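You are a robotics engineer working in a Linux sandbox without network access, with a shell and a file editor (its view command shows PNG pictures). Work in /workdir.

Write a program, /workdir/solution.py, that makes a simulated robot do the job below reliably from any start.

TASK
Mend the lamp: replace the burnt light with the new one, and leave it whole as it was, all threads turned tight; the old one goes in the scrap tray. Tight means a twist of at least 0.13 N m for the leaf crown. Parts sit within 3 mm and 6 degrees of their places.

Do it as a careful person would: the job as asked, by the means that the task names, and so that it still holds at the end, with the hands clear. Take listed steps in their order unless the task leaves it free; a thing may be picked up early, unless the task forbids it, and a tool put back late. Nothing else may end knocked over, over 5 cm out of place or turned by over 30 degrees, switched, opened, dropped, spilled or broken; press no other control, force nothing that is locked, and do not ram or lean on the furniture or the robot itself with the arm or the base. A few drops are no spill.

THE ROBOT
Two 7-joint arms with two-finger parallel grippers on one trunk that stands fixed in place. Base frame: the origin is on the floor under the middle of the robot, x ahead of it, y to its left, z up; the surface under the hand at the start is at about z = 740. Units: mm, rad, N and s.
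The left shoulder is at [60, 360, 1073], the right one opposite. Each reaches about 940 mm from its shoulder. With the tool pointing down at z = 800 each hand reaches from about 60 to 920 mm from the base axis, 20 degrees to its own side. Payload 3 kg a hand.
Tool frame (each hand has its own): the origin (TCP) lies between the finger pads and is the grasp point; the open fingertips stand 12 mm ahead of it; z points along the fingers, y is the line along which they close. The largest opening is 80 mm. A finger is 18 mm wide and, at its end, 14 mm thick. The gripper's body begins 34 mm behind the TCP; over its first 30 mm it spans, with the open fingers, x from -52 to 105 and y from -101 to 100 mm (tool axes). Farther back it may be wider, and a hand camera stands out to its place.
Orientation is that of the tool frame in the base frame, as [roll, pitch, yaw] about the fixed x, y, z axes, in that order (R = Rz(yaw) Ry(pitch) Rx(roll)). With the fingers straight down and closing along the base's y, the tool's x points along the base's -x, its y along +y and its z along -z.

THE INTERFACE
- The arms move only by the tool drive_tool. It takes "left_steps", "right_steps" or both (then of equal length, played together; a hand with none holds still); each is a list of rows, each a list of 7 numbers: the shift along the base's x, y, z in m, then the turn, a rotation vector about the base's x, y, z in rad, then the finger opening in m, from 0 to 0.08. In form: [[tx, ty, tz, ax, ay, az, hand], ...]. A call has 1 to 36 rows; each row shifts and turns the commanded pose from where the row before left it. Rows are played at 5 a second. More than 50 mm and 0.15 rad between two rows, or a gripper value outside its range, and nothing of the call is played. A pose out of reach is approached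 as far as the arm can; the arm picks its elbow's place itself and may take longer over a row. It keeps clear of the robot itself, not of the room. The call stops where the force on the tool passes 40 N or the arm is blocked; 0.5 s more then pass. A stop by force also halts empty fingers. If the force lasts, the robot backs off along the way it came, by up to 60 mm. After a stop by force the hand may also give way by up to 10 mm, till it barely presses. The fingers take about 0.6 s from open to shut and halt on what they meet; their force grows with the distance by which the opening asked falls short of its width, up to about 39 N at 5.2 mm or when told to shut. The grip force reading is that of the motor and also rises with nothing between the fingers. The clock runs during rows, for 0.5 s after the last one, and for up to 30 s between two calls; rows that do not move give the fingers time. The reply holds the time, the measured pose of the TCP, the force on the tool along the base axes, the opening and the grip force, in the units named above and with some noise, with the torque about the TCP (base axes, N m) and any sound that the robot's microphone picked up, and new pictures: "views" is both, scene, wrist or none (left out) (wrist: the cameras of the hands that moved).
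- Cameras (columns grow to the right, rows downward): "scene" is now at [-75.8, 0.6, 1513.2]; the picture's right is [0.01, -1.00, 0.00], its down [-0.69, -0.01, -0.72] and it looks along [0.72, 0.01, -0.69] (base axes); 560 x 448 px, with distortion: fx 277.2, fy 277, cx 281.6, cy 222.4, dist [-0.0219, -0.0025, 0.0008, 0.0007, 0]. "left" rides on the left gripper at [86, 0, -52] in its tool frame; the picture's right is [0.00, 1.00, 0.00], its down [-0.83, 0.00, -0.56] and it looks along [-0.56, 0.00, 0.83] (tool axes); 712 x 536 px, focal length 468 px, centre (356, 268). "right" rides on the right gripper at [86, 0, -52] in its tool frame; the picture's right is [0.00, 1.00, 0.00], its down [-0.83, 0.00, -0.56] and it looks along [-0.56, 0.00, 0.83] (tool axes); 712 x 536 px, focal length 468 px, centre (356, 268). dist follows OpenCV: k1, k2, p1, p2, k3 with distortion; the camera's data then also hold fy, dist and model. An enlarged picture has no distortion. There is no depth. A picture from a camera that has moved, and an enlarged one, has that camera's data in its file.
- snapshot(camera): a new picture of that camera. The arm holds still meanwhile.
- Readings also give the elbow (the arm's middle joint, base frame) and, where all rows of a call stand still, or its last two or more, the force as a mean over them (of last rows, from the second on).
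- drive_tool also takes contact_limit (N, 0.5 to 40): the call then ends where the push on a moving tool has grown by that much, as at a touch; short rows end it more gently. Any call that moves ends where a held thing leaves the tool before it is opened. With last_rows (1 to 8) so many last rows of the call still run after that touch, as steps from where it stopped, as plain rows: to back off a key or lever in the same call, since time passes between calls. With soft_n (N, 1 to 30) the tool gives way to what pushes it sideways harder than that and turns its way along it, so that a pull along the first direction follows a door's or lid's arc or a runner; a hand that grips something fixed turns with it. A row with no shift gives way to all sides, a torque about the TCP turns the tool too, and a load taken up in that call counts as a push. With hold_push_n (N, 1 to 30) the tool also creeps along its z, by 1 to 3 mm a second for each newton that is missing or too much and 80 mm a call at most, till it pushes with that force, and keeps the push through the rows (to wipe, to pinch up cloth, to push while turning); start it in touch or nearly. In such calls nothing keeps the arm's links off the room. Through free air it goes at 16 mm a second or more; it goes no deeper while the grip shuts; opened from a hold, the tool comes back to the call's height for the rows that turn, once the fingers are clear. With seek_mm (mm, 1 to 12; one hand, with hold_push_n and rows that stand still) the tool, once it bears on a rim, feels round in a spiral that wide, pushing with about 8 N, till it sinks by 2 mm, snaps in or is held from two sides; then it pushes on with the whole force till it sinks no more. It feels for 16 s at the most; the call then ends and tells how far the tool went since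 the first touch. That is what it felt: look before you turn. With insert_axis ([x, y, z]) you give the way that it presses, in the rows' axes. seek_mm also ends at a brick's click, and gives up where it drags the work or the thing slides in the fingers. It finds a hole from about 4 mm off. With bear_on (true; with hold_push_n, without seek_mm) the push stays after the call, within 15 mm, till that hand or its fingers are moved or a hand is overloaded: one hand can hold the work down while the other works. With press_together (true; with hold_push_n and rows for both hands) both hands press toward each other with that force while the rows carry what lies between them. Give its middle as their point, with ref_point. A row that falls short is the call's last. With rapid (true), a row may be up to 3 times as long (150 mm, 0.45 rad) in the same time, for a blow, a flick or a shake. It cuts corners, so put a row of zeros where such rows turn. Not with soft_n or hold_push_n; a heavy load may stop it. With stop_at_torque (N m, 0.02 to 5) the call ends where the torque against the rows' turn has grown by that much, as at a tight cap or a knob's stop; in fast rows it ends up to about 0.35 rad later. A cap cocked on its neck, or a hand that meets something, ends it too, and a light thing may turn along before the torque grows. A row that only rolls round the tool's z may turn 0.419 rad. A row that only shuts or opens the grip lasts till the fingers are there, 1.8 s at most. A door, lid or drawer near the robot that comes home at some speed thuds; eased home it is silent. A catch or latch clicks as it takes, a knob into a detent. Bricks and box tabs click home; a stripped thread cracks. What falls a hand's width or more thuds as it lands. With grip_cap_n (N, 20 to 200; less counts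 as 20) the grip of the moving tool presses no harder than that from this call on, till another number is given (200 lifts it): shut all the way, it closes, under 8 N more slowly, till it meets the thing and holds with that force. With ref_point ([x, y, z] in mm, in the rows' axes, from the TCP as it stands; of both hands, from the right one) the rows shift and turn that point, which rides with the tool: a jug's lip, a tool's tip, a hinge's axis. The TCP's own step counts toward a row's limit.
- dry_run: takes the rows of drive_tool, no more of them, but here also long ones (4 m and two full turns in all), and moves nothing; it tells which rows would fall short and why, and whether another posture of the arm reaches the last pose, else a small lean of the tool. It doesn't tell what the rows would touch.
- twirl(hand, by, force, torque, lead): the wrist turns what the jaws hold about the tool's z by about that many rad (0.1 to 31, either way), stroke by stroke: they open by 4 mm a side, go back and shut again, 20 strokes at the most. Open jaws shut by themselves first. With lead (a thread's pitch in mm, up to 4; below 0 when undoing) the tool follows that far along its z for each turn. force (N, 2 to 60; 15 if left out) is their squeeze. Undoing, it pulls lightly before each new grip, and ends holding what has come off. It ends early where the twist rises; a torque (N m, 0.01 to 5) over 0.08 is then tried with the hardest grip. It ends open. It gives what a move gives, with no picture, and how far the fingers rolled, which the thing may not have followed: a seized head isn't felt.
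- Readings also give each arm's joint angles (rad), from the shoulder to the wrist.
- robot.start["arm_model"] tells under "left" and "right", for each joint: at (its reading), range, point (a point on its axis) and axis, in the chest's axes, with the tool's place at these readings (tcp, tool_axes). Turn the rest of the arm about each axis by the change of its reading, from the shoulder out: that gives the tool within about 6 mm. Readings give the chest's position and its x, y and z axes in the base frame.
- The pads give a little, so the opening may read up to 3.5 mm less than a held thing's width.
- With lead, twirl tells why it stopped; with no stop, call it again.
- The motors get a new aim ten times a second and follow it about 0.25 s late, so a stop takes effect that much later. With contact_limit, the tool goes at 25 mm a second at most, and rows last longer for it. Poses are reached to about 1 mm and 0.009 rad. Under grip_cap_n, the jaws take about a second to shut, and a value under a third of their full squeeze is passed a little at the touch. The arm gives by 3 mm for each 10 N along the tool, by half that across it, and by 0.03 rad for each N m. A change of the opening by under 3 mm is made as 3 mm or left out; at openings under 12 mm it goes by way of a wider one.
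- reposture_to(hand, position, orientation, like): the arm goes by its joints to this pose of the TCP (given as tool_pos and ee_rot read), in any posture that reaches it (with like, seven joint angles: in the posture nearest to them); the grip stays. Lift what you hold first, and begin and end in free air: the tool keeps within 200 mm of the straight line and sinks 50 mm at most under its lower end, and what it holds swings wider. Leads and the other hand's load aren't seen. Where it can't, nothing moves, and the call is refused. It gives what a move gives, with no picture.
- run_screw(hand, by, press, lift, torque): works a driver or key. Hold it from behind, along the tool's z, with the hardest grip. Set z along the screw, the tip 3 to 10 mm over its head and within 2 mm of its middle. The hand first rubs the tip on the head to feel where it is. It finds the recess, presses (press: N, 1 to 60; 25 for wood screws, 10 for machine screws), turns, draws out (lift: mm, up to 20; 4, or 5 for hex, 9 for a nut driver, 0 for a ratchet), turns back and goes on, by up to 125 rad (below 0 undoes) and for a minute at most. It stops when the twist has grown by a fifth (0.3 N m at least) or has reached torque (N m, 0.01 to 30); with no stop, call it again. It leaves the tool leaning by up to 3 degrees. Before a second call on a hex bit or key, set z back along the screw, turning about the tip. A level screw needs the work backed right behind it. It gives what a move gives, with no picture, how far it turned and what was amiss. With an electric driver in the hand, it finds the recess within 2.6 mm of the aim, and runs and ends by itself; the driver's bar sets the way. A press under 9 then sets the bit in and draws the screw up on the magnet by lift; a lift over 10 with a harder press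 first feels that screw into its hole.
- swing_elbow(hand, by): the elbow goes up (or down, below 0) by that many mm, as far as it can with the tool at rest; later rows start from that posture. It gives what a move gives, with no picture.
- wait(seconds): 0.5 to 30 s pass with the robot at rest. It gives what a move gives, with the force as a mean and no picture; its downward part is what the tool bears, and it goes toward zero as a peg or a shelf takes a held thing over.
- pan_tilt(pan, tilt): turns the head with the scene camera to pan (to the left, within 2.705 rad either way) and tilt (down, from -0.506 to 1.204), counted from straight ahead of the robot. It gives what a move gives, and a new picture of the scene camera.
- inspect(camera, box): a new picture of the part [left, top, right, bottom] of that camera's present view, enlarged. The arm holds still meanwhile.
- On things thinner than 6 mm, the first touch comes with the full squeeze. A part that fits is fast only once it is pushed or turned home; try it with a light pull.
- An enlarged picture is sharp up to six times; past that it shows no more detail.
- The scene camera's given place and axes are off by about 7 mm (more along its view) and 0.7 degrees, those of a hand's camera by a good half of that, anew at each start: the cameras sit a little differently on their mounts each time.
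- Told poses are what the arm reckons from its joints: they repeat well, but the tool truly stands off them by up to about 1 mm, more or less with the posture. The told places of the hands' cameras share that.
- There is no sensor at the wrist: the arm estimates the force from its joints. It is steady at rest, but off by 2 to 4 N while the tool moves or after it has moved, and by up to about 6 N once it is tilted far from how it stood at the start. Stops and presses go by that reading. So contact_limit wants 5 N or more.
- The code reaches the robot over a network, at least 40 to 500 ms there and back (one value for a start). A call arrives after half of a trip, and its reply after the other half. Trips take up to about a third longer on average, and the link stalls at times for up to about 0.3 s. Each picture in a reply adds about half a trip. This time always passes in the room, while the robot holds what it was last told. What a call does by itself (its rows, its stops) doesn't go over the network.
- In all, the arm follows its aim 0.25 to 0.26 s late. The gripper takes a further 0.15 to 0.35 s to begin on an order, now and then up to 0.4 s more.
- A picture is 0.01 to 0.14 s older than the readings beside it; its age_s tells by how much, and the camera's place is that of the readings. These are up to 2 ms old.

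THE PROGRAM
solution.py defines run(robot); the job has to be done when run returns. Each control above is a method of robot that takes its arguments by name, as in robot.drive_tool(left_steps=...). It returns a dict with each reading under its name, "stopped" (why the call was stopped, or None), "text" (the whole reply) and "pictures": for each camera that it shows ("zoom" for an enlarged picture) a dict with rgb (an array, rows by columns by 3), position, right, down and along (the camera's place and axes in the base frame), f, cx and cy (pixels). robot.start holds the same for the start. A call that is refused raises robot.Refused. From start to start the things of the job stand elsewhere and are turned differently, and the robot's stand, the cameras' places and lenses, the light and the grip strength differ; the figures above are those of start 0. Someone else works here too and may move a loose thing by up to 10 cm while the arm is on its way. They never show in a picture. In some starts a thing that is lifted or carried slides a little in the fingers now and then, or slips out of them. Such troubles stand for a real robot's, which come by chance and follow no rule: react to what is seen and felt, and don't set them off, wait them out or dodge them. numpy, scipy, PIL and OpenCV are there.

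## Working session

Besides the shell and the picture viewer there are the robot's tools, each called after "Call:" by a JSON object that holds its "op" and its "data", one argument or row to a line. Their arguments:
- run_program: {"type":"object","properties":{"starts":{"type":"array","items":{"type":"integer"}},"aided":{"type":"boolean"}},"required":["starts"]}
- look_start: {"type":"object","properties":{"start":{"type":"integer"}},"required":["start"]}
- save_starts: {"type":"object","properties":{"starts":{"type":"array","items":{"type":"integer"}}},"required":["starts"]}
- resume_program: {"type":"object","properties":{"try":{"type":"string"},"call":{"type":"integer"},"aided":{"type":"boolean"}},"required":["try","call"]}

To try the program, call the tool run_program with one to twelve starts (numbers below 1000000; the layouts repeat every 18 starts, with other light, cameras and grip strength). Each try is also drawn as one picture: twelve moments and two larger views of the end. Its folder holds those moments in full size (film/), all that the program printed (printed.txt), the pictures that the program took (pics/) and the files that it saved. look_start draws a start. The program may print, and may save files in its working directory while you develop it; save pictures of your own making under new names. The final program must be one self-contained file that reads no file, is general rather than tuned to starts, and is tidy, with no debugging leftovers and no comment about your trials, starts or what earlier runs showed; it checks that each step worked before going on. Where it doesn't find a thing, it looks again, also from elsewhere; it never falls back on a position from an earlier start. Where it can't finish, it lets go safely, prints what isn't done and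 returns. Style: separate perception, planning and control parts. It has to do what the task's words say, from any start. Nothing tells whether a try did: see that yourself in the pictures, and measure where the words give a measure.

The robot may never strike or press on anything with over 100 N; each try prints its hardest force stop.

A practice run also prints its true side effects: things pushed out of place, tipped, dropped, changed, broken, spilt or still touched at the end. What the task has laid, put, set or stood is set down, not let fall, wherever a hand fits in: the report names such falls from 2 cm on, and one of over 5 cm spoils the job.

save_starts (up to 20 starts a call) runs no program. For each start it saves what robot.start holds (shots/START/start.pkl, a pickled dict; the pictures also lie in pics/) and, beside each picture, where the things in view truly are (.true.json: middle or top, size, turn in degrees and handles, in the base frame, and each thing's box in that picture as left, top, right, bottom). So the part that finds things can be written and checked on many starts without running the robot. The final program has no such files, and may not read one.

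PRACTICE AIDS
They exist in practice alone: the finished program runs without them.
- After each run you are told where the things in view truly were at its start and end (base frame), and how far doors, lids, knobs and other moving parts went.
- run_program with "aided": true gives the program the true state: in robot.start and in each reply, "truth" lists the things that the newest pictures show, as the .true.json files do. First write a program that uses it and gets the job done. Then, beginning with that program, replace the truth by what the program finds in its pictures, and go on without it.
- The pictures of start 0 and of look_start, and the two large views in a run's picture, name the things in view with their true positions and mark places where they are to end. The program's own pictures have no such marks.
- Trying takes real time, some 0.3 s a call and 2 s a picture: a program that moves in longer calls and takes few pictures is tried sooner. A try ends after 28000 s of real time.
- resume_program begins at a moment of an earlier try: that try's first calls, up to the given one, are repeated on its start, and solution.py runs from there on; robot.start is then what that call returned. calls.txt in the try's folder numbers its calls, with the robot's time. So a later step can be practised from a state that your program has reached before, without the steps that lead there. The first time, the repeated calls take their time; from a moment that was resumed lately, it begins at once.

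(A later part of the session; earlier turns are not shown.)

```bash
cd /workdir && cat src/p5_plan.py
```

```text
# ======================================================================================
# Planning
#
# A posture is (x, y, z, azimuth, lean). The fingers close along a level line and point down, leaning
# toward the azimuth; the hand's camera is on that side too.
# ======================================================================================

@dataclass(frozen=True)
class Hold:
    """How a part is best held, and what of it has to be centred on its way down the rod."""
    tips: float         # height of the fingertips over its underside
    lean: float
    hole: float = 0.0   # height of its closest fit over its underside


HOLDS = {CROWN: Hold(5.0, 0.0), COLLAR: Hold(5.8, 0.2, 7.0), SHADE: Hold(46.0, 0.3, 30.0), DIFFUSER: Hold(44.5, 0.6, 58.0),
         BURNT_LIGHT: Hold(2.2, 0.7, 7.0), NEW_LIGHT: Hold(2.8, 0.6, 7.0)}
NUDGES = [radius * heading(way) for radius, ways in ((0, 2), (1.3, 6), (2.6, 9))
          for way in np.linspace(0, 2 * np.pi, ways, endpoint=False)]        # where to feel for the rod's tip
CLEAR_Z = 915.0         # with the TCP this high, the fingers are above the whole lamp
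LOOKING_DOWN = 0.62     # the lean at which the camera looks straight down
STROKE = 4.6            # how far the wrist turns the crown with one grip
UPPER_ARM, FOREARM = 326.6, 392.8
CAMERA_PLACE = np.array([86.0, 0.0, -52.0])


def resting_height(part):
    return part.seat + THREAD_LENGTH * (part is CROWN)


def posture_at(place, azimuth, lean):
    return np.array([*place, azimuth, lean], float)


def moved(posture, shift):
    return posture + [*shift, 0, 0]


def at_height(posture, z):
    return moved(posture, (z - posture[2]) * UP)


def tool_pose(posture):
    return Pose(posture[:3], turn_by(posture[3] * UP) @ turn_by([0, -posture[4], 0]) * [1, -1, -1])


def tip_depth(lean):
    """How far the fingertips reach under the TCP."""
    return 12 * np.cos(lean) + 9 * abs(np.sin(lean))


@lru_cache
def hand_boxes(gap):
    """The hand, with a little to spare around its body, as rounded boxes: middles, half sizes, roundings."""
    boxes = [(0, 0, -67, 22, 103, 35, 8), (-41, 0, -63, 13, 18, 20, 3), (93, 0, -64, 20, 18, 19, 12),
             (52, 0, -84, 30, 10, 14, 8), (0, 0, -180, 50, 50, 80, 30)]
    for side in (-1, 1):
        boxes += [(0, side * (gap / 2 + 7), 3, 9, 7, 9, 1), (0, side * (gap / 2 + 17), -20, 10, 9, 14, 6)]
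    boxes = np.array(boxes, float)
    return boxes[:, :3], boxes[:, 3:6] - boxes[:, 6:], boxes[:, 6]


def hand_depth(lean):
    """How far the whole hand reaches under the TCP."""
    middles, halves, roundings = hand_boxes(0)
    down = np.array([-np.sin(lean), 0, np.cos(lean)])
    return (middles @ down + halves @ abs(down) + roundings).max()


def hand_distance(points, gap):
    """How far points (in the tool's frame) are from the hand."""
    middles, halves, roundings = hand_boxes(gap)
    beyond = abs(points[:, None] - middles) - halves
    return (np.linalg.norm(np.maximum(beyond, 0), axis=2) + np.minimum(beyond.max(2), 0) - roundings).min(1)


@lru_cache
def hand_skin(gap):
    """Points all over the hand, in the tool's frame."""
    points = np.mgrid[-60:121:12, -108:109:12, -264:13:12].reshape(3, -1).T
    return points[abs(hand_distance(points, gap) + 3) < 6]


class Reach:
    """What postures an arm can take."""

    def __init__(self, side):
        self.sign = 1 if side == "left" else -1
        self.shoulder = np.array([60.0, 360.0 * self.sign, 1073.0])
        self.home = posture_at((400, 500 * self.sign, 1090), 1.2 * self.sign, 0)

    def radial(self, place):
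        return np.arctan2(*(place[:2] - self.shoulder[:2])[::-1])

    def distance(self, places):
        return np.linalg.norm(places[..., :2] - self.shoulder[:2], axis=-1)

    def wrist(self, tool):
        """Where the forearm ends, and how far the hand is rolled against it."""
        arm = (tool.at(-207) - self.shoulder) @ tool.turn
        return tool.outward(-88 * unit(arm * [1, 1, 0]) - 207 * UP), self.sign * np.arctan2(arm[1], arm[0])

    def unwound(self, posture):
        """The same pose, with the azimuth that lies within the wrist's range."""
        middle = self.radial(posture) + 2.35 * self.sign
        return posture_at(posture[:3], middle + wrapped(posture[3] - middle), posture[4])

    def allows(self, posture, spare=0.0):
        """Whether the arm is long enough, and its wrist bends and rolls far enough."""
        tool = tool_pose(posture)
        wrist, roll = self.wrist(tool)
        turned, span = self.sign * (posture[3] - self.radial(posture)), np.linalg.norm(wrist - self.shoulder)
        if not 300 < span < UPPER_ARM + FOREARM - spare:
            return False
        forearm = np.arccos(min((FOREARM ** 2 + span ** 2 - UPPER_ARM ** 2) / (2 * FOREARM * span), 1)) + 0.21
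        bend = np.arccos(unit(wrist - self.shoulder) @ tool.axis) - forearm
        return bend > -0.53 + spare / 150 and abs(turned + wrapped(roll - turned) - 2.35) < 2.78 - spare / 60

    def clearance(self, posture, gap, cloud):
        """The room that the hand and the wrist leave to the table and to a cloud of points."""
        tool = tool_pose(posture)
        wrist, near = self.wrist(tool)[0], tool.inward(cloud)
        near = near[((near - [30, 0, -110]) ** 2).sum(1) < 210 ** 2]
        return min(hand_distance(near, gap).min(initial=50), tool.place[2] - hand_depth(posture[4]) - TABLE_Z,
                   np.linalg.norm(cloud - wrist, axis=1).min() - 68, wrist[2] - 68 - TABLE_Z)


class World:
    """Where everything was last seen."""

    def __init__(self):
        self.foot = self.tray = None
        self.parts = {}         # the poses of the parts that are at rest
        self.missing = {}       # about where those are that have to be looked for
        self.grid = level_grid((250, -700), (1200, 900), 8, TABLE_Z)
        self.room = np.zeros(self.grid.shape[:2])       # distance to the mat's edge or to a strange thing
        self.strangers = np.array([[2000.0, 0, TABLE_Z]])

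    @property
    def rod(self):
        return standing(self.foot.place, FOOT_TOP)

    def on_rod(self, pose):
        return np.hypot(*(pose.place - self.foot.place)[:2]) < 13 and pose.tilt < 0.5

    def seated(self, part):
        """Whether a part is as far down the rod as it goes without being turned."""
        pose = self.parts.get(part)
        return pose is not None and self.on_rod(pose) and pose.place[2] < resting_height(part) + (6 if part.seat == FOOT_TOP else 3)

    def in_tray(self, part):
        if part not in self.parts:
            return False
        middle = self.tray.inward(self.parts[part].at(part.height / 2))
        return TRAY.covers(middle, -8) and middle[2] < TRAY.height

    def put(self, part, pose):
        self.parts[part] = pose
        self.missing.pop(part, None)

    def lose(self, part, near=None):
        self.missing[part] = self.parts.pop(part).at(part.height / 2) if near is None else near

    def move_tray(self, tray):
        """Note where the tray is now; what lies in it has gone along."""
        for part in filter(self.in_tray, list(self.parts)):
            self.parts[part] = self.parts[part].shifted(tray.place - self.tray.place)
        self.tray = tray

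    def cleats(self):
        return [(CLEAT, self.foot @ place) for place in CLEAT_PLACES]

    def map_table(self, bare):
        """Take all that is neither bare mat nor a known thing for something tall."""
        for block, pose, margin in ((FOOT, self.foot, 45), (TRAY, self.tray, 30)):
            bare = bare | block.covers(pose.inward(self.grid), margin)
        bare = cv2.morphologyEx(bare.astype(np.uint8), cv2.MORPH_OPEN, np.ones((3, 3)))
        regions = cv2.connectedComponents(bare, connectivity=4)[1]
        mat = (regions == regions[FOOT.covers(self.foot.inward(self.grid))][0]).astype(np.uint8)
        mat = cv2.morphologyEx(mat, cv2.MORPH_CLOSE, np.ones((7, 7)))
        table = cv2.erode(cv2.fillConvexPoly(np.zeros_like(mat), cv2.convexHull(cv2.findNonZero(mat)), 1), np.ones((9, 9)))
        behind = self.grid[..., 0] > self.foot.place[0]
        border = (cv2.dilate(mat, np.ones((3, 3))) > mat) & ((table > 0) | behind & (abs(self.grid[..., 1] - self.foot.place[1]) < 250))
        self.room = 8 * cv2.distanceTransform(mat, cv2.DIST_L2, 5)
        self.strangers = (self.grid[border][::2] + np.arange(0, 280, 25)[:, None, None] * UP).reshape(-1, 3)

    def cloud(self):
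        """Points on everything that a hand has to keep clear of."""
        points = [self.strangers] + [pose.outward(part.skin * [scale, scale, 1])
                                     for part, pose in self.parts.items() for scale in (0.5, 1)]
        if self.foot is not None:
            top = level_grid((-50, -50), (51, 51), 10, FOOT_TOP - TABLE_Z).reshape(-1, 3)
            points += [self.foot.outward(top), self.rod.outward(ROD.skin)]
            points += [pose.outward(cleat.edges()[0][::2]) for cleat, pose in self.cleats()]
        if self.tray is not None:
            points += [self.tray.outward(TRAY.edges()[0] * scale) for scale in ([1, 1, 1], [0.9, 0.88, 1], [0.88, 0.86, 0.5])]
        return np.concatenate(points)

    def floor(self, middle, reach):
        """A 4 mm grid of the places around a point where a part could rest; the others have no height."""
        floor = level_grid(middle[:2] - reach, middle[:2] + reach, 4, TABLE_Z)
        cells = np.clip(np.round((floor - self.grid[0, 0])[..., :2] / 8), 0, np.array(self.room.shape) - 1).astype(int)
        on_mat = cv2.dilate(self.room, np.ones((3, 3)))[cells[..., 0], cells[..., 1]] > 0
        grounds = [FOOT.covers(self.foot.inward(floor)), TRAY.covers(self.tray.inward(floor)), on_mat]
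        floor[..., 2] = np.select(grounds, [FOOT_TOP, TRAY_FLOOR, TABLE_Z], np.nan)
        return floor


def path_through(postures, step=35.0):
    """Postures along straight stretches, no farther apart than a row may go."""
    path = []
    for start, end in itertools.pairwise(postures):
        rows = int(np.ceil(max(np.linalg.norm((end - start)[:3]) / step, np.hypot(*(end - start)[3:]) / 0.13) - 0.02))
        path += list(np.linspace(start, end, rows + 1)[1:])
    return path or [postures[-1]]


def nearest_on_path(poses, place):
    """The pose on a straight path that is nearest to a place."""
    start, stretch = poses[0].place, poses[-1].place - poses[0].place
    share = np.clip((place - start) @ stretch / max(stretch @ stretch, 1e-9), 0, 1)
    return Pose(start + share * stretch, poses[round(share * (len(poses) - 1))].turn)


def routes(reach, start, goal, gap, cloud, load):
    """Free paths between two postures, the lowest and most direct first. Load is (part, pose in hand) or None."""
    def room(posture):
        free = reach.clearance(posture, gap, cloud)
        if load is not None:
            part, pose = load[0], tool_pose(posture) @ load[1]
            points = pose.inward(cloud)
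            beside, beyond = np.hypot(*points.T[:2]) - part.radius, abs(points[:, 2] - part.height / 2) - part.height / 2
            free = min(free, np.maximum(beside, beyond).min(), pose.outward(part.skin)[:, 2].min() - TABLE_Z)
        return free

    def roomy(posture, widening):
        """The path may be as narrow as its ends only over or near them."""
        return room(posture) > min(20, *(free - 3 + widening * np.hypot(*(posture - end)[:2]) for end, free in ends))

    def drawn_in(posture):
        """The hand upright, and near enough to the shoulder to spin freely."""
        place = tool_pose(posture).at(-100) * [1, 1, 0] + posture[2] * UP
        spare = np.clip(reach.distance(place), 460, 660) - reach.distance(place)
        return posture_at(place + spare * heading(reach.radial(place)), posture[3], 0)

    ends = [(start, room(start)), (goal, max(room(goal), 4))]
    highs = [[at_height(start, z), at_height(goal, z)] for z in sorted({max(start[2], goal[2], z) for z in (0, 850, 900, 950, 1010)})]
    ways = [[]] + [way for up, down in highs for way in ([up, down], [up, drawn_in(up), drawn_in(down), down])]
    for widening, way in itertools.product((0.2, 0.02), ways):
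        path = path_through([start, *way, goal])
        reached = itertools.dropwhile(lambda allowed: not allowed, (reach.allows(posture, -4) for posture in path))
        if all(reached) and all(roomy(posture, widening) for posture in path_through([start, *way, goal], 15)):
            yield path


def opening_for(part):
    return min(80, round(2 * part.radius) + 18)


def between_pads(in_hand):
    """A part's pose in the tool's frame, once the pads have centred and squared it."""
    return Pose(in_hand.place * [1, 0, 1], turn_by(swing(in_hand.axis, unit(in_hand.axis * [1, 0, 1]))) @ in_hand.turn)


def at_rest(part, pose):
    """The pose that a part rocks into when it is let go, bearing on its lowest point."""
    skin = pose.outward(part.skin)
    axis = np.sign(pose.axis[2]) * UP if np.sin(pose.tilt) < 0.5 else unit(pose.axis * [1, 1, 0])
    return pose.turned(swing(pose.axis, axis), skin[skin[:, 2].argmin()])


def upright_lean(in_hand):
    """The lean at which a held part is upright."""
    return np.arctan2(in_hand.axis[0], -in_hand.axis[2])


def rests(part, in_hand):
    """The ways to set a held part on the table, the most upright and gentle first: (penalty, lean)."""
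    for fall, quarters, short in itertools.product((0, 8), (0, 1, -1, 2), (0, 0.1, 0.2, 0.3)):
        lean = wrapped(upright_lean(in_hand) + quarters * np.pi / 2)
        lean -= short * np.sign(lean)
        if -0.85 < lean < 1.05 and short < (0.25 if quarters else 0.35):
            pose = tool_pose(posture_at((0, 0, 0), 0, lean)) @ in_hand
            if -pose.outward(part.skin)[:, 2].min() > hand_depth(lean) + 1 - fall:
                yield 6 * abs(quarters) + 8 * short + 2 * fall, lean


def grips(reach, part, pose, cloud):
    """Free postures to take a part by, with their costs, the best first. A fallen part is taken so as to right it."""
    hold, radial, options = HOLDS[part], reach.radial(pose.place), []
    level = np.sin(pose.tilt) < 0.15
    lying_way = np.arctan2(pose.axis[1], pose.axis[0])
    leans = np.arange(0, 0.9, 0.1) if pose.tilt < 0.15 else np.arange(-0.8, 1.05, 0.1)
    for way, lean, higher, aside in itertools.product([radial] if level else [lying_way, lying_way + np.pi],
                                                      leans, (0, 2, 4), (0, 3, -3, 6)):
        turn = tool_pose(posture_at((0, 0, 0), way, lean)).turn
        end = pose if pose.axis @ turn[:, 2] < 0 else upside_down(part, pose)
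        slant = np.arctan2(end.axis @ turn[:, 0], -end.axis @ turn[:, 2])
        tips = hold.tips if end is pose else {COLLAR: 2.2, CROWN: 30}.get(part, hold.tips)
        back = np.copysign(aside + 4.5 * abs(np.sin(slant)), slant) * unit(np.cross(turn[:, 1], end.axis))
        place = end.at(tips + higher + tip_depth(slant)) + back
        penalty, _ = next(rests(part, Pose(place, turn).inverse() @ pose), (30, 0))
        cost = penalty + 0.4 * higher + 0.3 * abs(aside) + 2 * abs(slant - hold.lean) / (1 + 3 * (pose.tilt > 0.15))
        for spin in np.arange(-12, 12) * np.pi / 12 if level else [0]:
            posture = reach.unwound(posture_at(Pose(place).turned(spin * UP, pose.place).place, way + spin, lean))
            if abs(slant) < 1.2:
                options.append((cost + 0.3 * abs(posture[3] - radial), posture))
    for cost, posture in sorted(options, key=lambda option: option[0]):
        if reach.allows(posture) and all(reach.clearance(moved(posture, rise * UP), opening_for(part), cloud) > 1
                                         for rise in (0, 15, 35)):
            yield cost, posture


def hovering(grip, world):
    """The posture over a grip from which the hand comes down on it."""
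    return at_height(grip, max(grip[2] + 50, (ROD_TOP + 25) * FOOT.covers(world.foot.inward(grip[:3]))))


def on_crown(reach, rod, crown, wound):
    """The posture around the crown with the tool's axis on the rod's, wound that far counterclockwise into a stroke."""
    place = standing(rod.place, crown.place[2] + HOLDS[CROWN].tips + tip_depth(0)).place
    return posture_at(place, reach.radial(place) + min(reach.sign, 0) * STROKE + wound, 0)


def screwed(posture, rod, angle, pitch=THREAD_PITCH):
    """The posture that follows the crown along its thread by an angle; counterclockwise undoes it."""
    place = Pose(posture[:3]).turned(angle * UP, rod.place).at(pitch * angle / (2 * np.pi))
    return posture_at(place, posture[3] + angle, posture[4])


def screw_path(posture, rod, angle, pitch=THREAD_PITCH):
    rows = int(abs(angle) / (0.13 if abs(posture[4]) > 1e-6 else 0.38)) + 1
    return [screwed(posture, rod, angle * (row + 1) / rows, pitch) for row in range(rows)]


def carrying(in_hand, azimuth, lean, point, place):
    """The posture that brings a point of a held part (in its own frame) to a place."""
    return posture_at(place - (tool_pose(posture_at((0, 0, 0), azimuth, lean)) @ in_hand).outward(point), azimuth, lean)


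def threading(part, in_hand, azimuth, rod, z):
    """The posture that holds a part upright on the rod's axis, with its underside at that height."""
    hole = HOLDS[part].hole
    return carrying(in_hand, azimuth, upright_lean(in_hand), hole * UP, standing(rod.place, z + hole).place)


def threading_azimuths(reach, part, in_hand, world):
    """The azimuths at which a part, held as it is, can be brought all the way down the rod."""
    cloud = world.cloud()
    azimuths = reach.radial(world.rod.place) + reach.sign * np.array([0, 0.3, 0.6, 1.0, 1.5])
    for azimuth in [on_crown(reach, world.rod, world.rod, STROKE)[3]] if part is CROWN else azimuths:
        low, high = (threading(part, in_hand, azimuth, world.rod, z) for z in (resting_height(part), ROD_TOP + 12))
        if part is CROWN and (abs(low[4]) > 0.06 or np.hypot(*(low[:2] - world.rod.place[:2])) > 4):
            return
        if (-0.3 < low[4] < 1 and reach.allows(high, -4) and reach.allows(low, -4) and low[2] - tip_depth(low[4]) > FOOT_TOP + 1
                and reach.clearance(low, opening_for(part), cloud) > 0):
            yield azimuth


def placements(reach, part, in_hand, spots, azimuth, cloud):
    """Free postures that set a held part down on one of the spots, as upright as can be and near that azimuth."""
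    for (_, lean), spin, spot in itertools.product(rests(part, in_hand), (0, 0.3, -0.3, 0.7, 1.4, -1.4, np.pi), spots):
        posture = carrying(in_hand, azimuth + spin + np.pi * (lean < -0.2), lean, part.height / 2 * UP, spot)
        lowest = min((tool_pose(posture) @ in_hand).outward(part.skin)[:, 2].min(), posture[2] - hand_depth(lean) - 1.1)
        posture = reach.unwound(moved(posture, (spot[2] - lowest) * UP))
        if reach.allows(posture, 8) and reach.clearance(posture, opening_for(part), cloud) > 1:
            yield posture


def parking_spots(world, part, reaches, near, reserved):
    """Roomy spots on the bare mat, in easy reach of those arms and out of the way of the reserved postures."""
    spots = world.grid[::3, ::3][world.room[::3, ::3] > 60]
    rooms = [world.room[::3, ::3][world.room[::3, ::3] > 60] - 50, np.linalg.norm(spots - world.foot.place, axis=1) - 100,
             np.linalg.norm(spots - world.tray.place, axis=1) - 70]
    rooms += [np.linalg.norm((spots - pose.at(other.height / 2))[:, :2], axis=1) - 45 for other, pose in world.parts.items()]
    rooms += [205 - abs(reach.distance(spots) - 560) for reach in reaches]
    costs = np.linalg.norm((spots - near)[:, :2], axis=1) - 12 * np.minimum(np.min(rooms, 0), 65)
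    free = (spot for spot in spots[costs.argsort()]
            if all(reach.clearance(posture, 80, spot + part.skin) > 20 for reach, posture in reserved))
    return list(itertools.islice(free, 12))


def tray_spots(tray):
    shifts = disc(20, 10)
    return [tray.outward(shift) + (TRAY_FLOOR - TABLE_Z) * UP for shift in sorted(shifts, key=np.linalg.norm) if abs(shift[1]) < 15]


def backed_off(posture):
    return moved(posture, 60 * UP - 70 * heading(posture[3]))


def pull_postures(puller, holder, world):
    """Pairs of postures: one hand around the burnt light, one fingertip of the other on the foot beside it."""
    rod, cloud, options = world.rod, world.cloud(), []
    for turn, lean, apart, side in itertools.product(np.arange(-2.2, 0.1, 0.1), (0.72, 0.8), np.arange(2.3, 3.5, 0.15), (-1, 1)):
        way = puller.radial(rod.place) + turn * puller.sign
        pull = puller.unwound(posture_at(rod.at(HOLDS[BURNT_LIGHT].tips + tip_depth(lean)) - 3 * heading(way), way, lean))
        way += apart * puller.sign
        press = rod.at(tip_depth(0.8)) - 33 * heading(way) + side * 47 * heading(way + np.pi / 2)
        press = holder.unwound(posture_at(press, way, 0.8))
        strain = turn ** 2 + wrapped(way - holder.radial(press)) ** 2
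        options.append((strain + 3 * abs(heading(way) @ world.foot.turn).max() + 3 * lean, pull, press))
    for _, pull, press in sorted(options, key=lambda option: option[0]):
        if (puller.allows(pull, 12) and puller.allows(hovering(pull, world), 12)
                and holder.allows(press, 12) and holder.allows(backed_off(press), 6)
                and puller.clearance(pull, opening_for(BURNT_LIGHT), cloud) > 1
                and holder.clearance(moved(press, 5 * UP), 80, cloud) > 3
                and hand_distance(tool_pose(pull).inward(tool_pose(press).outward(hand_skin(80))), 28).min() > 10):
            yield pull, press


def lookouts(reach, place, height, aside, cloud):
    """Free postures from which the camera, at that height over a place or higher, has it well in view."""
    azimuth = reach.radial(place)
    for higher, back in itertools.product((0, 40, 80), (0.2, 0.35, 0.5)):
        camera = place + (height + higher) * (UP - back * heading(azimuth) + aside * heading(azimuth + np.pi / 2))
        posture = carrying(Pose(np.zeros(3)), reach.radial(camera), LOOKING_DOWN + back - 0.2, CAMERA_PLACE, camera)
        if reach.allows(posture, 4) and reach.clearance(posture, 80, cloud) > 18:
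            yield posture


def search_places(world, near):
    """Places to look at in turn: the likeliest one, then the whole mat from there outward."""
    places = world.grid[::20, ::30][world.room[::20, ::30] > 0]
    return [standing(near, TABLE_Z).place, *places[np.linalg.norm((places - near)[:, :2], axis=1).argsort()]]


def calibration_postures(reach, place):
    """Postures, well above everything, that show the mat around a place from many sides."""
    azimuth = reach.radial(place)
    middle = standing(place - 110 * heading(azimuth), 1000).place
    return ([posture_at(middle, azimuth + reach.sign * turn, 0) for turn in (np.pi, np.pi / 2, 0)]
            + [posture_at(middle + aside * heading(azimuth + reach.sign * np.pi / 2) - 20 * UP, azimuth + 0.1 * reach.sign, LOOKING_DOWN)
               for aside in (110, -110)])
```

```bash
cd /workdir && cat src/p6_arm.py
```

```text
# ======================================================================================
# Control
# ======================================================================================

TOUCH = 6.0             # the growth in force that counts as a touch
HOLD_DOWN = 22.0        # how hard the foot is held down against the pull on the light
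HARDEST_PUSH = 29.0     # the most that a push fit is pushed or pulled
TIGHT_TORQUE = 0.2      # N m


class Setback(Exception):
    """A step didn't work out, but may if it is tried again."""


def first(options, complaint):
    for option in options:
        if option is not None:
            return option
    raise Setback(complaint)


class Link:
    """The robot's calls, with the newest readings and all that was heard."""

    def __init__(self, robot):
        self.robot, self.readings, self.heard = robot, dict(robot.start), ""

    def call(self, control, **arguments):
        try:
            reply = getattr(self.robot, control)(**arguments)
        except self.robot.Refused as refusal:
            raise Setback(f"{control} was refused: {refusal}") from refusal
        self.readings.update(reply)
        self.heard += "".join(line for line in reply["text"].splitlines() if line.startswith("heard"))
        return reply


class Arm:
    """One arm with its hand and camera: what it was last told, and what it holds."""

    def __init__(self, link, side):
        self.link, self.side, self.reach = link, side, Reach(side)
        self.aim, self.opening = self.tool, 80.0
        self.load = None            # the part that it holds, with its pose in the tool's frame
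        self.lost = None            # the part that has slipped out of it, and where
        self.first_picture = link.readings["pictures"][side]
        self.tool_from_camera = View(self.first_picture).told.inverse() @ self.tool
        self.mount = self.balance = None

    def reading(self, name):
        return np.array(self.link.readings[f"{self.side}_{name}"], float)

    @property
    def tool(self):
        return Pose(self.reading("tool_pos"), Rotation.from_euler("xyz", self.reading("ee_rot")).as_matrix())

    @property
    def gap(self):
        return round(float(self.reading("finger_gap")))

    @property
    def lift_force(self):
        return self.reading("wrist_force")[2]

    @property
    def posture(self):
        turn = self.aim.turn
        about = self.reach.radial(self.aim.place) + self.reach.sign * (np.pi + self.reading("joint angles")[6])
        return posture_at(self.aim.place, about + wrapped(np.arctan2(turn[0, 1], -turn[1, 1]) - about),
                          np.arctan2(turn[2, 0], -turn[2, 2]))

    @property
    def held_pose(self):
        return self.tool @ self.load[1]

    def holds(self, part):
        return self.load is not None and self.load[0] is part

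    def rows(self, poses):
        """The robot's rows for some poses; in whole tenths of a millimetre, so that no rounding adds up."""
        return {f"{self.side}_steps": [
            [*((end.place.round(1) - start.place.round(1)) / 1000).tolist(), *Rotation.from_matrix(end.turn @ start.turn.T).as_rotvec().tolist(),
             float(self.opening) / 1000] for start, end in itertools.pairwise([self.aim, *poses])]}

    def can_follow(self, path):
        poses = [tool_pose(posture) for posture in path[::-(len(path) // 36 + 1)][::-1]]
        return "fall short" not in self.link.call("dry_run", **self.rows(poses))["text"]

    def drive(self, poses, **limits):
        """Play one row for each pose; whether it got through without a touch."""
        for start in range(0, len(poses), 36):
            batch = poses[start:start + 36]
            reply = self.link.call("drive_tool", **self.rows(batch), **limits)
            touched = "as much as was asked" in (reply["stopped"] or "")
            halted = not touched and (reply["stopped"] or "out of reach" in reply["text"])
            self.aim = self.tool if halted else nearest_on_path([self.aim, *batch], self.tool.place) if touched else batch[-1]
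            if self.load is not None and (self.gap < 8 or "left the tool" in reply["text"]):
                self.lost, self.load = (self.load[0], self.tool.place), None
                raise Setback(f"the {self.lost[0].name} slipped out of the hand")
            if halted:
                raise Setback(reply["stopped"] or f"the {self.side} arm fell short")
            if touched:
                return False
        return True

    def follow(self, path):
        """Go along a path through free air, and make sure to have arrived."""
        poses = [tool_pose(posture) for posture in path]
        self.drive(poses + poses[-1:])
        if np.linalg.norm(self.tool.place - self.aim.place) > 2:
            self.aim = self.tool
            self.move(path[-1])
        if np.linalg.norm(self.tool.place - self.aim.place) > 5:
            self.aim = self.tool
            raise Setback(f"the {self.side} hand didn't get where it was sent")

    def move(self, posture, step=15.0, **limits):
        return self.drive([tool_pose(on_way) for on_way in path_through([self.posture, posture], step)], **limits)

    def feel(self, z, step=2.0, limit=TOUCH):
        """Go straight up or down to a height; whether something stopped the hand on the way."""
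        while True:
            before = self.tool.place[2]
            if self.move(at_height(self.posture, z), step, contact_limit=limit):
                return abs(self.tool.place[2] - z) > 2.5
            if abs(self.tool.place[2] - before) < 1:
                return True

    def ease(self):
        """Stop pushing up or down."""
        self.move(at_height(self.posture, self.tool.place[2]), 3)

    def strain(self, step, force, until=None):
        """Push up or down by steps, till the force has grown by that much or the sound is heard; whether it was."""
        start, height, heard = self.lift_force, self.tool.place[2], len(self.link.heard)
        for _ in range(25):
            self.drive([self.aim.shifted(step * UP)] * 3)
            if until and until in self.link.heard[heard:]:
                return True
            if abs(self.lift_force - start) > force or abs(self.tool.place[2] - height) > 4:
                break
        return False

    def centre(self, posture):
        """Bring the hand over a place more closely than one move does."""
        for _ in range(3):
            miss = (posture[:3] - self.tool.place) * [1, 1, 0]
            if np.linalg.norm(miss) > 0.6:
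                self.drive([self.aim.shifted(0.6 * miss)] * 2)

    def set_opening(self, opening):
        if opening != self.opening:
            self.opening = opening
            self.drive([self.aim])

    def screw(self, rod, angle, **limits):
        """Turn about the rod: shut, along the thread; open, on the level."""
        path = screw_path(self.posture, rod, angle, THREAD_PITCH * (self.opening == 0))
        return self.drive([tool_pose(posture) for posture in path], **limits)

    def tug(self):
        """Whether what the hand holds comes up under a light pull."""
        before = at_height(self.posture, self.tool.place[2])
        self.drive([tool_pose(moved(before, 4 * UP))] * 3)
        if self.tool.place[2] > before[2] + 2.2:
            return True
        self.move(before)
        return False

    def tighten(self):
        """Turn the crown on by one short stroke, ending open; whether it has become tight."""
        start = self.posture
        reply = self.link.call("twirl", hand=self.side, by=3.2, force=30, lead=THREAD_PITCH, torque=TIGHT_TORQUE)
        self.aim, self.opening = self.tool, min(self.gap, 80)
        self.move(posture_at((*start[:2], self.aim.place[2]), self.posture[3], 0))
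        return "rose to the torque" in reply["text"]

    def picture(self):
        return self.link.call("snapshot", camera=self.side)["pictures"][self.side]
```

```bash
cd /workdir && cat src/p7_job.py
```

```text
class Job:
    """The job, in steps that can each be tried again from wherever a setback left off."""

    def __init__(self, robot):
        self.link, self.world = Link(robot), World()
        self.worker, self.helper = (Arm(self.link, side) for side in ("left", "right"))
        self.fast = {BURNT_LIGHT, CROWN}        # the parts that can't just be lifted off
        self.reserved = []                      # postures that no part may be parked in the way of

    def steps(self):
        return [("look the table over", self.survey),
                *((f"take off the {part.name}", partial(self.take_off, part)) for part in STACK[::-1]),
                ("put the burnt light in the scrap tray", self.scrap),
                ("fit the new light", self.fit_light),
                *((f"put on the {part.name}", partial(self.put_on, part)) for part in STACK[:-1]),
                ("screw the leaf crown tight", self.screw_on),
                ("see that the burnt light is still in the tray", self.check_tray)]

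    def insist(self, step, tries=10):
        """Try a step till it works."""
        for tried in range(1, tries + 1):
            try:
                if tried > 1:
                    self.recover()
                for part in list(self.world.missing):
                    self.locate(part)
                return step()
            except Setback as setback:
                print(f"setback: {setback}")
                if tried == tries:
                    raise

    def recover(self):
        """Note what was lost, and take the empty hands up out of harm's way."""
        for arm in (self.helper, self.worker):
            if arm.lost is not None:
                self.world.lose(*arm.lost)
                arm.lost = None
            if arm.load is None and arm.tool.place[2] < CLEAR_Z - 5:
                arm.set_opening(max(arm.opening, min(arm.gap + 30, 80)))
                arm.feel(CLEAR_Z, 5, 2 * TOUCH)

    def withdraw(self):
        """Set down what is still held, and take both hands away."""
        for arm in sorted((self.worker, self.helper), key=lambda arm: arm.tool.place[2]):
            for action in (self.recover, partial(self.park, arm), self.recover, partial(self.go_home, arm)):
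                with suppress(Setback):
                    action()

    # ---------------------------------------------------------------- getting about and looking

    def other(self, arm):
        return self.helper if arm is self.worker else self.worker

    def travel(self, arm, goal):
        other = self.other(arm)
        cloud = np.concatenate([self.world.cloud(), other.tool.outward(hand_skin(other.gap))])
        paths = routes(arm.reach, arm.posture, goal, arm.gap, cloud, arm.load)
        arm.follow(first(filter(arm.can_follow, paths), f"the {arm.side} hand finds no free way"))

    def go_home(self, arm):
        if np.linalg.norm(arm.posture - arm.reach.home) > 10:
            self.travel(arm, arm.reach.home)

    def engage(self, arm):
        """Give an arm the table to itself, and have its camera calibrated."""
        self.go_home(self.other(arm))
        if arm.mount is None:
            self.calibrate(arm, arm.reach.shoulder + 680 * heading(arm.reach.radial(self.world.foot.place)))

    def calibrate(self, arm, place):
        """Calibrate a hand's camera over the mat around a place; the views that this took."""
        pictures = [arm.first_picture]
        for posture in calibration_postures(arm.reach, place):
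            self.travel(arm, posture)
            pictures.append(arm.picture())
        arm.balance = white_balance(pictures)
        arm.mount = first([calibrate_mount(pictures, arm.balance)], f"the {arm.side} camera couldn't be calibrated")
        return [View(picture, arm.mount, arm.balance) for picture in pictures]

    def look(self, arm):
        view = View(arm.picture(), arm.mount, arm.balance)
        view.known = self.world.parts | ({} if arm.load is None else {arm.load[0]: arm.held_pose})
        return view

    def look_in_hand(self, arm, resting=False):
        """See how the held part sits in the fingers now; the view that showed it."""
        (part, in_hand), view = arm.load, self.look(arm)
        tool = view.told @ arm.tool_from_camera
        pose = pose_in_hand(part, tool @ in_hand, tool, view, resting)
        if pose is not None:
            arm.load, view.known[part] = (part, tool.inverse() @ pose), pose
        return view

    def views_of(self, place, height, asides=(0.0,)):
        """Views of a place from above, by the first arm that gets there; none if neither does."""
        busy = [arm for arm in (self.worker, self.helper) if arm.load is not None]
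        for arm in busy or (self.worker, self.helper):
            views = []
            for aside in asides:
                for posture in itertools.islice(lookouts(arm.reach, place, height, aside, self.world.cloud()), 1):
                    self.engage(arm)
                    self.travel(arm, posture)
                    views.append(self.look(arm))
            if views:
                return views
        return []

    def look_at_lamp(self, part):
        """Note just where the rod stands; the pose of the part if it sits on it, else None."""
        views = self.views_of(self.world.rod.at(50), 180, [0.3 * self.worker.reach.sign])
        self.world.foot = first((sight_foot(self.world.foot, view) for view in views), "the lamp's foot isn't in its place")
        return find_on_rod(part, self.world.rod, views)

    def seek(self, part, place):
        """The pose of a part if a wide look around a place shows it and two close ones bear that out, else None."""
        world, pose = self.world, None
        others = [*world.parts.items(), *world.cleats(), (ROD, world.rod)]
        for height, asides, reach in ((320, [0.0], 260), (190, [-0.45, 0.45], 45)):
            views = self.views_of(place, height, asides)
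            pose = views and find_part(part, views, world.floor(place, reach), others, [(FOOT, world.foot), (TRAY, world.tray)])
            if not pose:
                return None
            place = standing(pose.at(part.height / 2), TABLE_Z).place
        return pose

    def locate(self, part):
        """Find a missing part: on the rod, around where it was lost, or anywhere on the mat."""
        near, pose = self.world.missing[part], None
        if near[2] > FOOT_TOP and FOOT.covers(self.world.foot.inward(near), 20):
            pose = self.look_at_lamp(part)
        if pose is None:
            pose = first((self.seek(part, place) for place in search_places(self.world, near)), f"the {part.name} isn't to be seen")
        self.world.put(part, pose)

    def locate_tray(self):
        places = search_places(self.world, self.world.tray.place)
        trays = (find_tray(view) for place in places for view in self.views_of(place, 280))
        self.world.move_tray(first(trays, "the scrap tray isn't to be seen"))

    def scene_views(self):
        """Views from the head: ahead, and then to the sides and farther off."""
        for pan, tilt in ((0.0, 0.8), (0.5, 0.8), (-0.5, 0.8), (0.0, 0.5)):
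            picture = self.link.call("pan_tilt", pan=pan, tilt=tilt)["pictures"]["scene"]
            yield View(picture, balance=white_balance([picture]))

    # ---------------------------------------------------------------- taking and leaving parts

    def close_in(self, arm, part, grip):
        """Bring the open hand around a part, seeing on the way that it is still there."""
        self.engage(arm)
        arm.set_opening(opening_for(part))
        self.travel(arm, hovering(grip, self.world))
        before = self.world.parts[part]
        shift = (self.confirm(arm, part).place - before.place) * [1, 1, 0] * (not self.world.seated(part))
        if np.linalg.norm(shift) > 4:
            raise Setback(f"the {part.name} has moved")
        grip = moved(grip, shift)
        arm.move(hovering(grip, self.world))
        if arm.feel(grip[2], 5):
            self.world.lose(part)
            raise Setback(f"the hand met something on its way to the {part.name}")
        arm.centre(grip)

    def confirm(self, arm, part):
        """See from where the hand is that a part is about where it was thought to be; its pose."""
        pose = confirm(part, self.world.parts[part], [self.look(arm)])
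        if pose is None:
            self.world.lose(part)
            raise Setback(f"the {part.name} isn't where it was")
        self.world.put(part, pose)
        return pose

    def grasp(self, arm, part):
        in_hand = arm.tool.inverse() @ self.world.parts[part]
        arm.set_opening(0)
        if not 0.7 < arm.gap / (2 * part.radius) < 1.1:
            self.world.lose(part)
            raise Setback(f"the fingers didn't shut on the {part.name}")
        del self.world.parts[part]
        arm.load = part, between_pads(in_hand)

    def pick(self, part, arms):
        """Have the part in the hand of the first of these arms that can take it, not yet lifted; that arm."""
        for arm in (self.worker, self.helper):
            if arm.holds(part):
                return arm
        if part in self.fast:
            self.unscrew() if part is CROWN else self.pull_light()
            return self.worker
        cloud, pose = self.world.cloud(), self.world.parts[part]
        options = [(cost + 8 * rank, rank, grip) for rank, arm in enumerate(arms)
                   for cost, grip in itertools.islice(grips(arm.reach, part, pose, cloud), 1)]
        _, rank, grip = first(sorted(options), f"no hand gets at the {part.name}")
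        self.close_in(arms[rank], part, grip)
        self.grasp(arms[rank], part)
        self.look_in_hand(arms[rank], resting=True)
        return arms[rank]

    def unscrew(self):
        """Turn the crown stroke by stroke, till it comes up."""
        arm, world = self.worker, self.world
        self.close_in(arm, CROWN, on_crown(arm.reach, world.rod, world.parts[CROWN], 0))
        for _ in range(12):
            self.grasp(arm, CROWN)
            arm.screw(world.rod, STROKE)
            if arm.tug():
                self.fast.remove(CROWN)
                return
            self.release(arm)
            arm.screw(world.rod, -STROKE)
        raise Setback("the leaf crown doesn't come off")

    def pull_light(self):
        """Pull the burnt light out of its seat while the other hand holds the foot down."""
        worker, helper = self.worker, self.helper
        pull, press = first(pull_postures(worker.reach, helper.reach, self.world), "the hands don't both get at the lamp")
        self.close_in(worker, BURNT_LIGHT, pull)
        self.grasp(worker, BURNT_LIGHT)
        try:
            self.travel(helper, backed_off(press))
            self.travel(helper, moved(press, 8 * UP))
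            if not helper.feel(press[2] - 8):
                raise Setback("the helping hand didn't meet the foot")
            helper.strain(-1.5, HOLD_DOWN)
            if not worker.strain(1.5, HARDEST_PUSH, until="pop"):
                raise Setback("the burnt light didn't come out")
            self.fast.remove(BURNT_LIGHT)
        finally:
            if BURNT_LIGHT in self.fast and worker.load is not None:
                worker.move(pull, 3)
                self.release(worker)
            if helper.tool.place[2] < press[2] + 20:
                helper.move(moved(press, 10 * UP), 4)
                helper.move(backed_off(press))
            self.go_home(helper)

    def lift(self, arm):
        """Raise the held part clear of what it stands on or in."""
        part, world, pose = arm.load[0], self.world, arm.held_pose
        if not world.on_rod(pose):
            lowest = pose.outward(part.skin)[:, 2].min()
            arm.move(moved(arm.posture, max(TABLE_Z + 45 - lowest, 0) * UP), 8)
        elif pose.place[2] < ROD_TOP + 8:
            low = threading(*arm.load, arm.posture[3], world.rod, pose.place[2] + 1)
            arm.move(low, 3)
            stuck = arm.feel(low[2] + ROD_TOP + 12 - pose.place[2], 5, 1.5 * TOUCH)
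            view = self.look_in_hand(arm)
            if stuck or sight_foot(world.foot, view) is None or (part is SHADE and not light_is_covered(world.rod, view)):
                arm.feel(low[2] - 1, 4)
                self.release(arm)
                raise Setback(f"the {part.name} took something along")

    def carry(self, arm, spots):
        """Bring the held part over one of the spots; the view from there."""
        self.lift(arm)
        self.travel(arm, moved(self.placement(arm, spots), 40 * UP))
        return self.look_in_hand(arm)

    def placement(self, arm, spots):
        return first(placements(arm.reach, *arm.load, spots, arm.posture[3], self.world.cloud()),
                     f"there is no room to set the {arm.load[0].name} down")

    def set_down(self, arm, spots):
        """Lower the held part till it bears on a spot, let go and see that it stays."""
        part, posture = arm.load[0], self.placement(arm, spots)
        self.travel(arm, moved(posture, 14 * UP))
        if not arm.feel(posture[2] - 8) or arm.tool.place[2] > posture[2] + 10:
            raise Setback(f"the {part.name} didn't come to rest where it should")
        self.release(arm)
        arm.move(hovering(arm.posture, self.world), 8)
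        self.confirm(arm, part)

    def release(self, arm):
        part = arm.load[0]
        arm.ease()
        self.world.put(part, at_rest(part, arm.held_pose))
        arm.load = None
        arm.set_opening(opening_for(part))

    def park(self, arm, *takers):
        """Set what an arm holds on the mat, in reach of the arms that are to take it."""
        if arm.load is not None:
            reaches = [taker.reach for taker in (arm, *takers)]
            spots = parking_spots(self.world, arm.load[0], reaches, arm.tool.place, self.reserved)
            self.carry(arm, spots)
            self.set_down(arm, spots)

    def fetch(self, part):
        """Have the worker hold a part so that it can go down the rod, gripping anew as needed; the azimuth for that."""
        for _ in range(4):
            arm = self.pick(part, (self.worker, self.helper))
            if arm is self.worker:
                for azimuth in threading_azimuths(arm.reach, *arm.load, self.world):
                    return azimuth
            self.park(arm, self.worker)
        raise Setback(f"the {part.name} can't be held the right way up")

    def thread(self, part):
        """Bring a part down the rod till it rests on what is under it, and keep hold of it."""
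        arm, world, azimuth = self.worker, self.world, self.fetch(part)
        if world.on_rod(arm.held_pose):
            azimuth = arm.posture[3]
        else:
            self.lift(arm)
            self.travel(arm, threading(*arm.load, azimuth, world.rod, ROD_TOP + 14))
            if sight_foot(world.foot, self.look_in_hand(arm)) is None:
                self.look_at_lamp(part)
                raise Setback("the lamp's foot has moved")
        height = min(arm.held_pose.place[2] + 3, ROD_TOP + 6)
        for nudge in NUDGES:
            first(threading_azimuths(arm.reach, *arm.load, world), f"the {part.name} has slid too far in the fingers")
            posture = moved(threading(*arm.load, azimuth, world.rod, height), nudge)
            arm.move(posture, 3)
            arm.feel(posture[2] - height + resting_height(part) - 6, 3)
            if arm.held_pose.place[2] > resting_height(part) + 2.5:
                self.look_in_hand(arm)
            if arm.held_pose.place[2] <= resting_height(part) + 2.5:
                return
            height = arm.held_pose.place[2] + 3
            arm.move(at_height(arm.posture, arm.tool.place[2] + 3), 3)
        self.park(arm)
        self.look_at_lamp(part)
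        raise Setback(f"the {part.name} doesn't go down the rod")

    def check_seat(self, part):
        """Take the open hand off a part on the rod, and see that it sits where it belongs."""
        self.worker.feel(CLEAR_Z, 5, 2 * TOUCH)
        self.world.lose(part)
        self.world.put(part, first([self.look_at_lamp(part)], f"the {part.name} isn't on the rod"))
        if not self.world.seated(part):
            raise Setback(f"the {part.name} sits too high")

    # ---------------------------------------------------------------- the steps

    def survey(self):
        world = self.world
        for arm in (self.helper, self.worker):
            self.go_home(arm)
        scenes, views = itertools.tee(self.scene_views())
        spot = first(map(spot_lamp, views), "the lamp isn't to be seen")
        self.worker, self.helper = sorted((self.worker, self.helper), key=lambda arm: arm.reach.distance(spot))
        views = self.calibrate(self.worker, spot)
        foot = first([find_foot(spot, views[-2:])], "the lamp's foot isn't to be seen")
        views = [next(scenes), *(view.above_fingers() for view in views)]
        world.tray = first(map(find_tray, itertools.chain(views[::-1], scenes)), "the scrap tray isn't to be seen")
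        world.foot = foot
        world.map_table(np.any([bare_mat(view, world.grid) for view in views], 0))
        world.parts = {BURNT_LIGHT: world.rod}
        pair = first(pull_postures(self.worker.reach, self.helper.reach, world), "the hands don't both get at the lamp")
        self.reserved = list(zip((self.worker.reach, self.helper.reach), pair))
        world.parts |= {part: standing(foot.place, part.seat) for part in STACK}
        world.missing[NEW_LIGHT] = foot.place + 60 * unit(world.tray.place - foot.place)

    def take_off(self, part):
        self.park(self.pick(part, (self.worker, self.helper)), self.worker)

    def scrap(self):
        world, arms = self.world, (self.worker, self.helper)
        if world.in_tray(BURNT_LIGHT):
            return
        arm = self.pick(BURNT_LIGHT, arms)
        self.lift(arm)
        if next(placements(arm.reach, *arm.load, tray_spots(world.tray), arm.reach.radial(world.tray.place), world.cloud()), None) is None:
            self.park(arm, *arms)
            arm = self.pick(BURNT_LIGHT, sorted(arms, key=lambda arm: arm.reach.distance(world.tray.place)))
        tray = fit_block(TRAY, [world.tray], 8, [self.carry(arm, tray_spots(world.tray))])
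        if tray is None:
            self.locate_tray()
            self.carry(arm, tray_spots(world.tray))
        self.set_down(arm, tray_spots(world.tray))
        self.check_tray()

    def check_tray(self):
        self.locate_tray()
        if not self.world.in_tray(BURNT_LIGHT):
            self.scrap()

    def fit_light(self):
        if NEW_LIGHT not in self.fast:
            heard = len(self.link.heard)
            self.thread(NEW_LIGHT)
            snapped = "snap" in self.link.heard[heard:] or self.worker.strain(-1.5, HARDEST_PUSH, until="snap")
            self.release(self.worker)
            if not snapped:
                raise Setback("the new light didn't snap in")
            self.fast.add(NEW_LIGHT)
        self.check_seat(NEW_LIGHT)

    def put_on(self, part):
        if not self.world.seated(part):
            self.thread(part)
            self.release(self.worker)
            self.check_seat(part)

    def screw_on(self):
        """Start the crown on its thread with the grip that brought it, then turn it on till it is tight."""
        arm, world = self.worker, self.world
        if CROWN in self.fast or world.seated(CROWN):
            self.close_in(arm, CROWN, on_crown(arm.reach, world.rod, world.parts[CROWN], STROKE))
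        else:
            self.thread(CROWN)
            arm.screw(world.rod, -STROKE)
            self.release(arm)
        self.fast.add(CROWN)
        for _ in range(12):
            start = on_crown(arm.reach, world.rod, world.parts[CROWN], STROKE - 0.4)
            arm.move(posture_at((*start[:2], max(arm.tool.place[2], start[2] - THREAD_LENGTH)), arm.posture[3], 0))
            arm.screw(world.rod, start[3] - arm.posture[3])
            if arm.tighten():
                break
        else:
            self.fast.remove(CROWN)
            world.lose(CROWN)
            raise Setback("the leaf crown doesn't get tight")
        self.check_seat(CROWN)
        if world.parts[CROWN].place[2] > CROWN.seat + 2.5:
            self.unscrew()
            raise Setback("the leaf crown didn't run down its thread")


def run(robot):
    job = Job(robot)
    steps = job.steps()
    try:
        while steps:
            job.insist(steps[0][1])
            steps.pop(0)
    except Setback:
        print("not done:", "; ".join(name for name, _ in steps))
    else:
        print("done: the lamp is mended")
    finally:
        job.withdraw()
```

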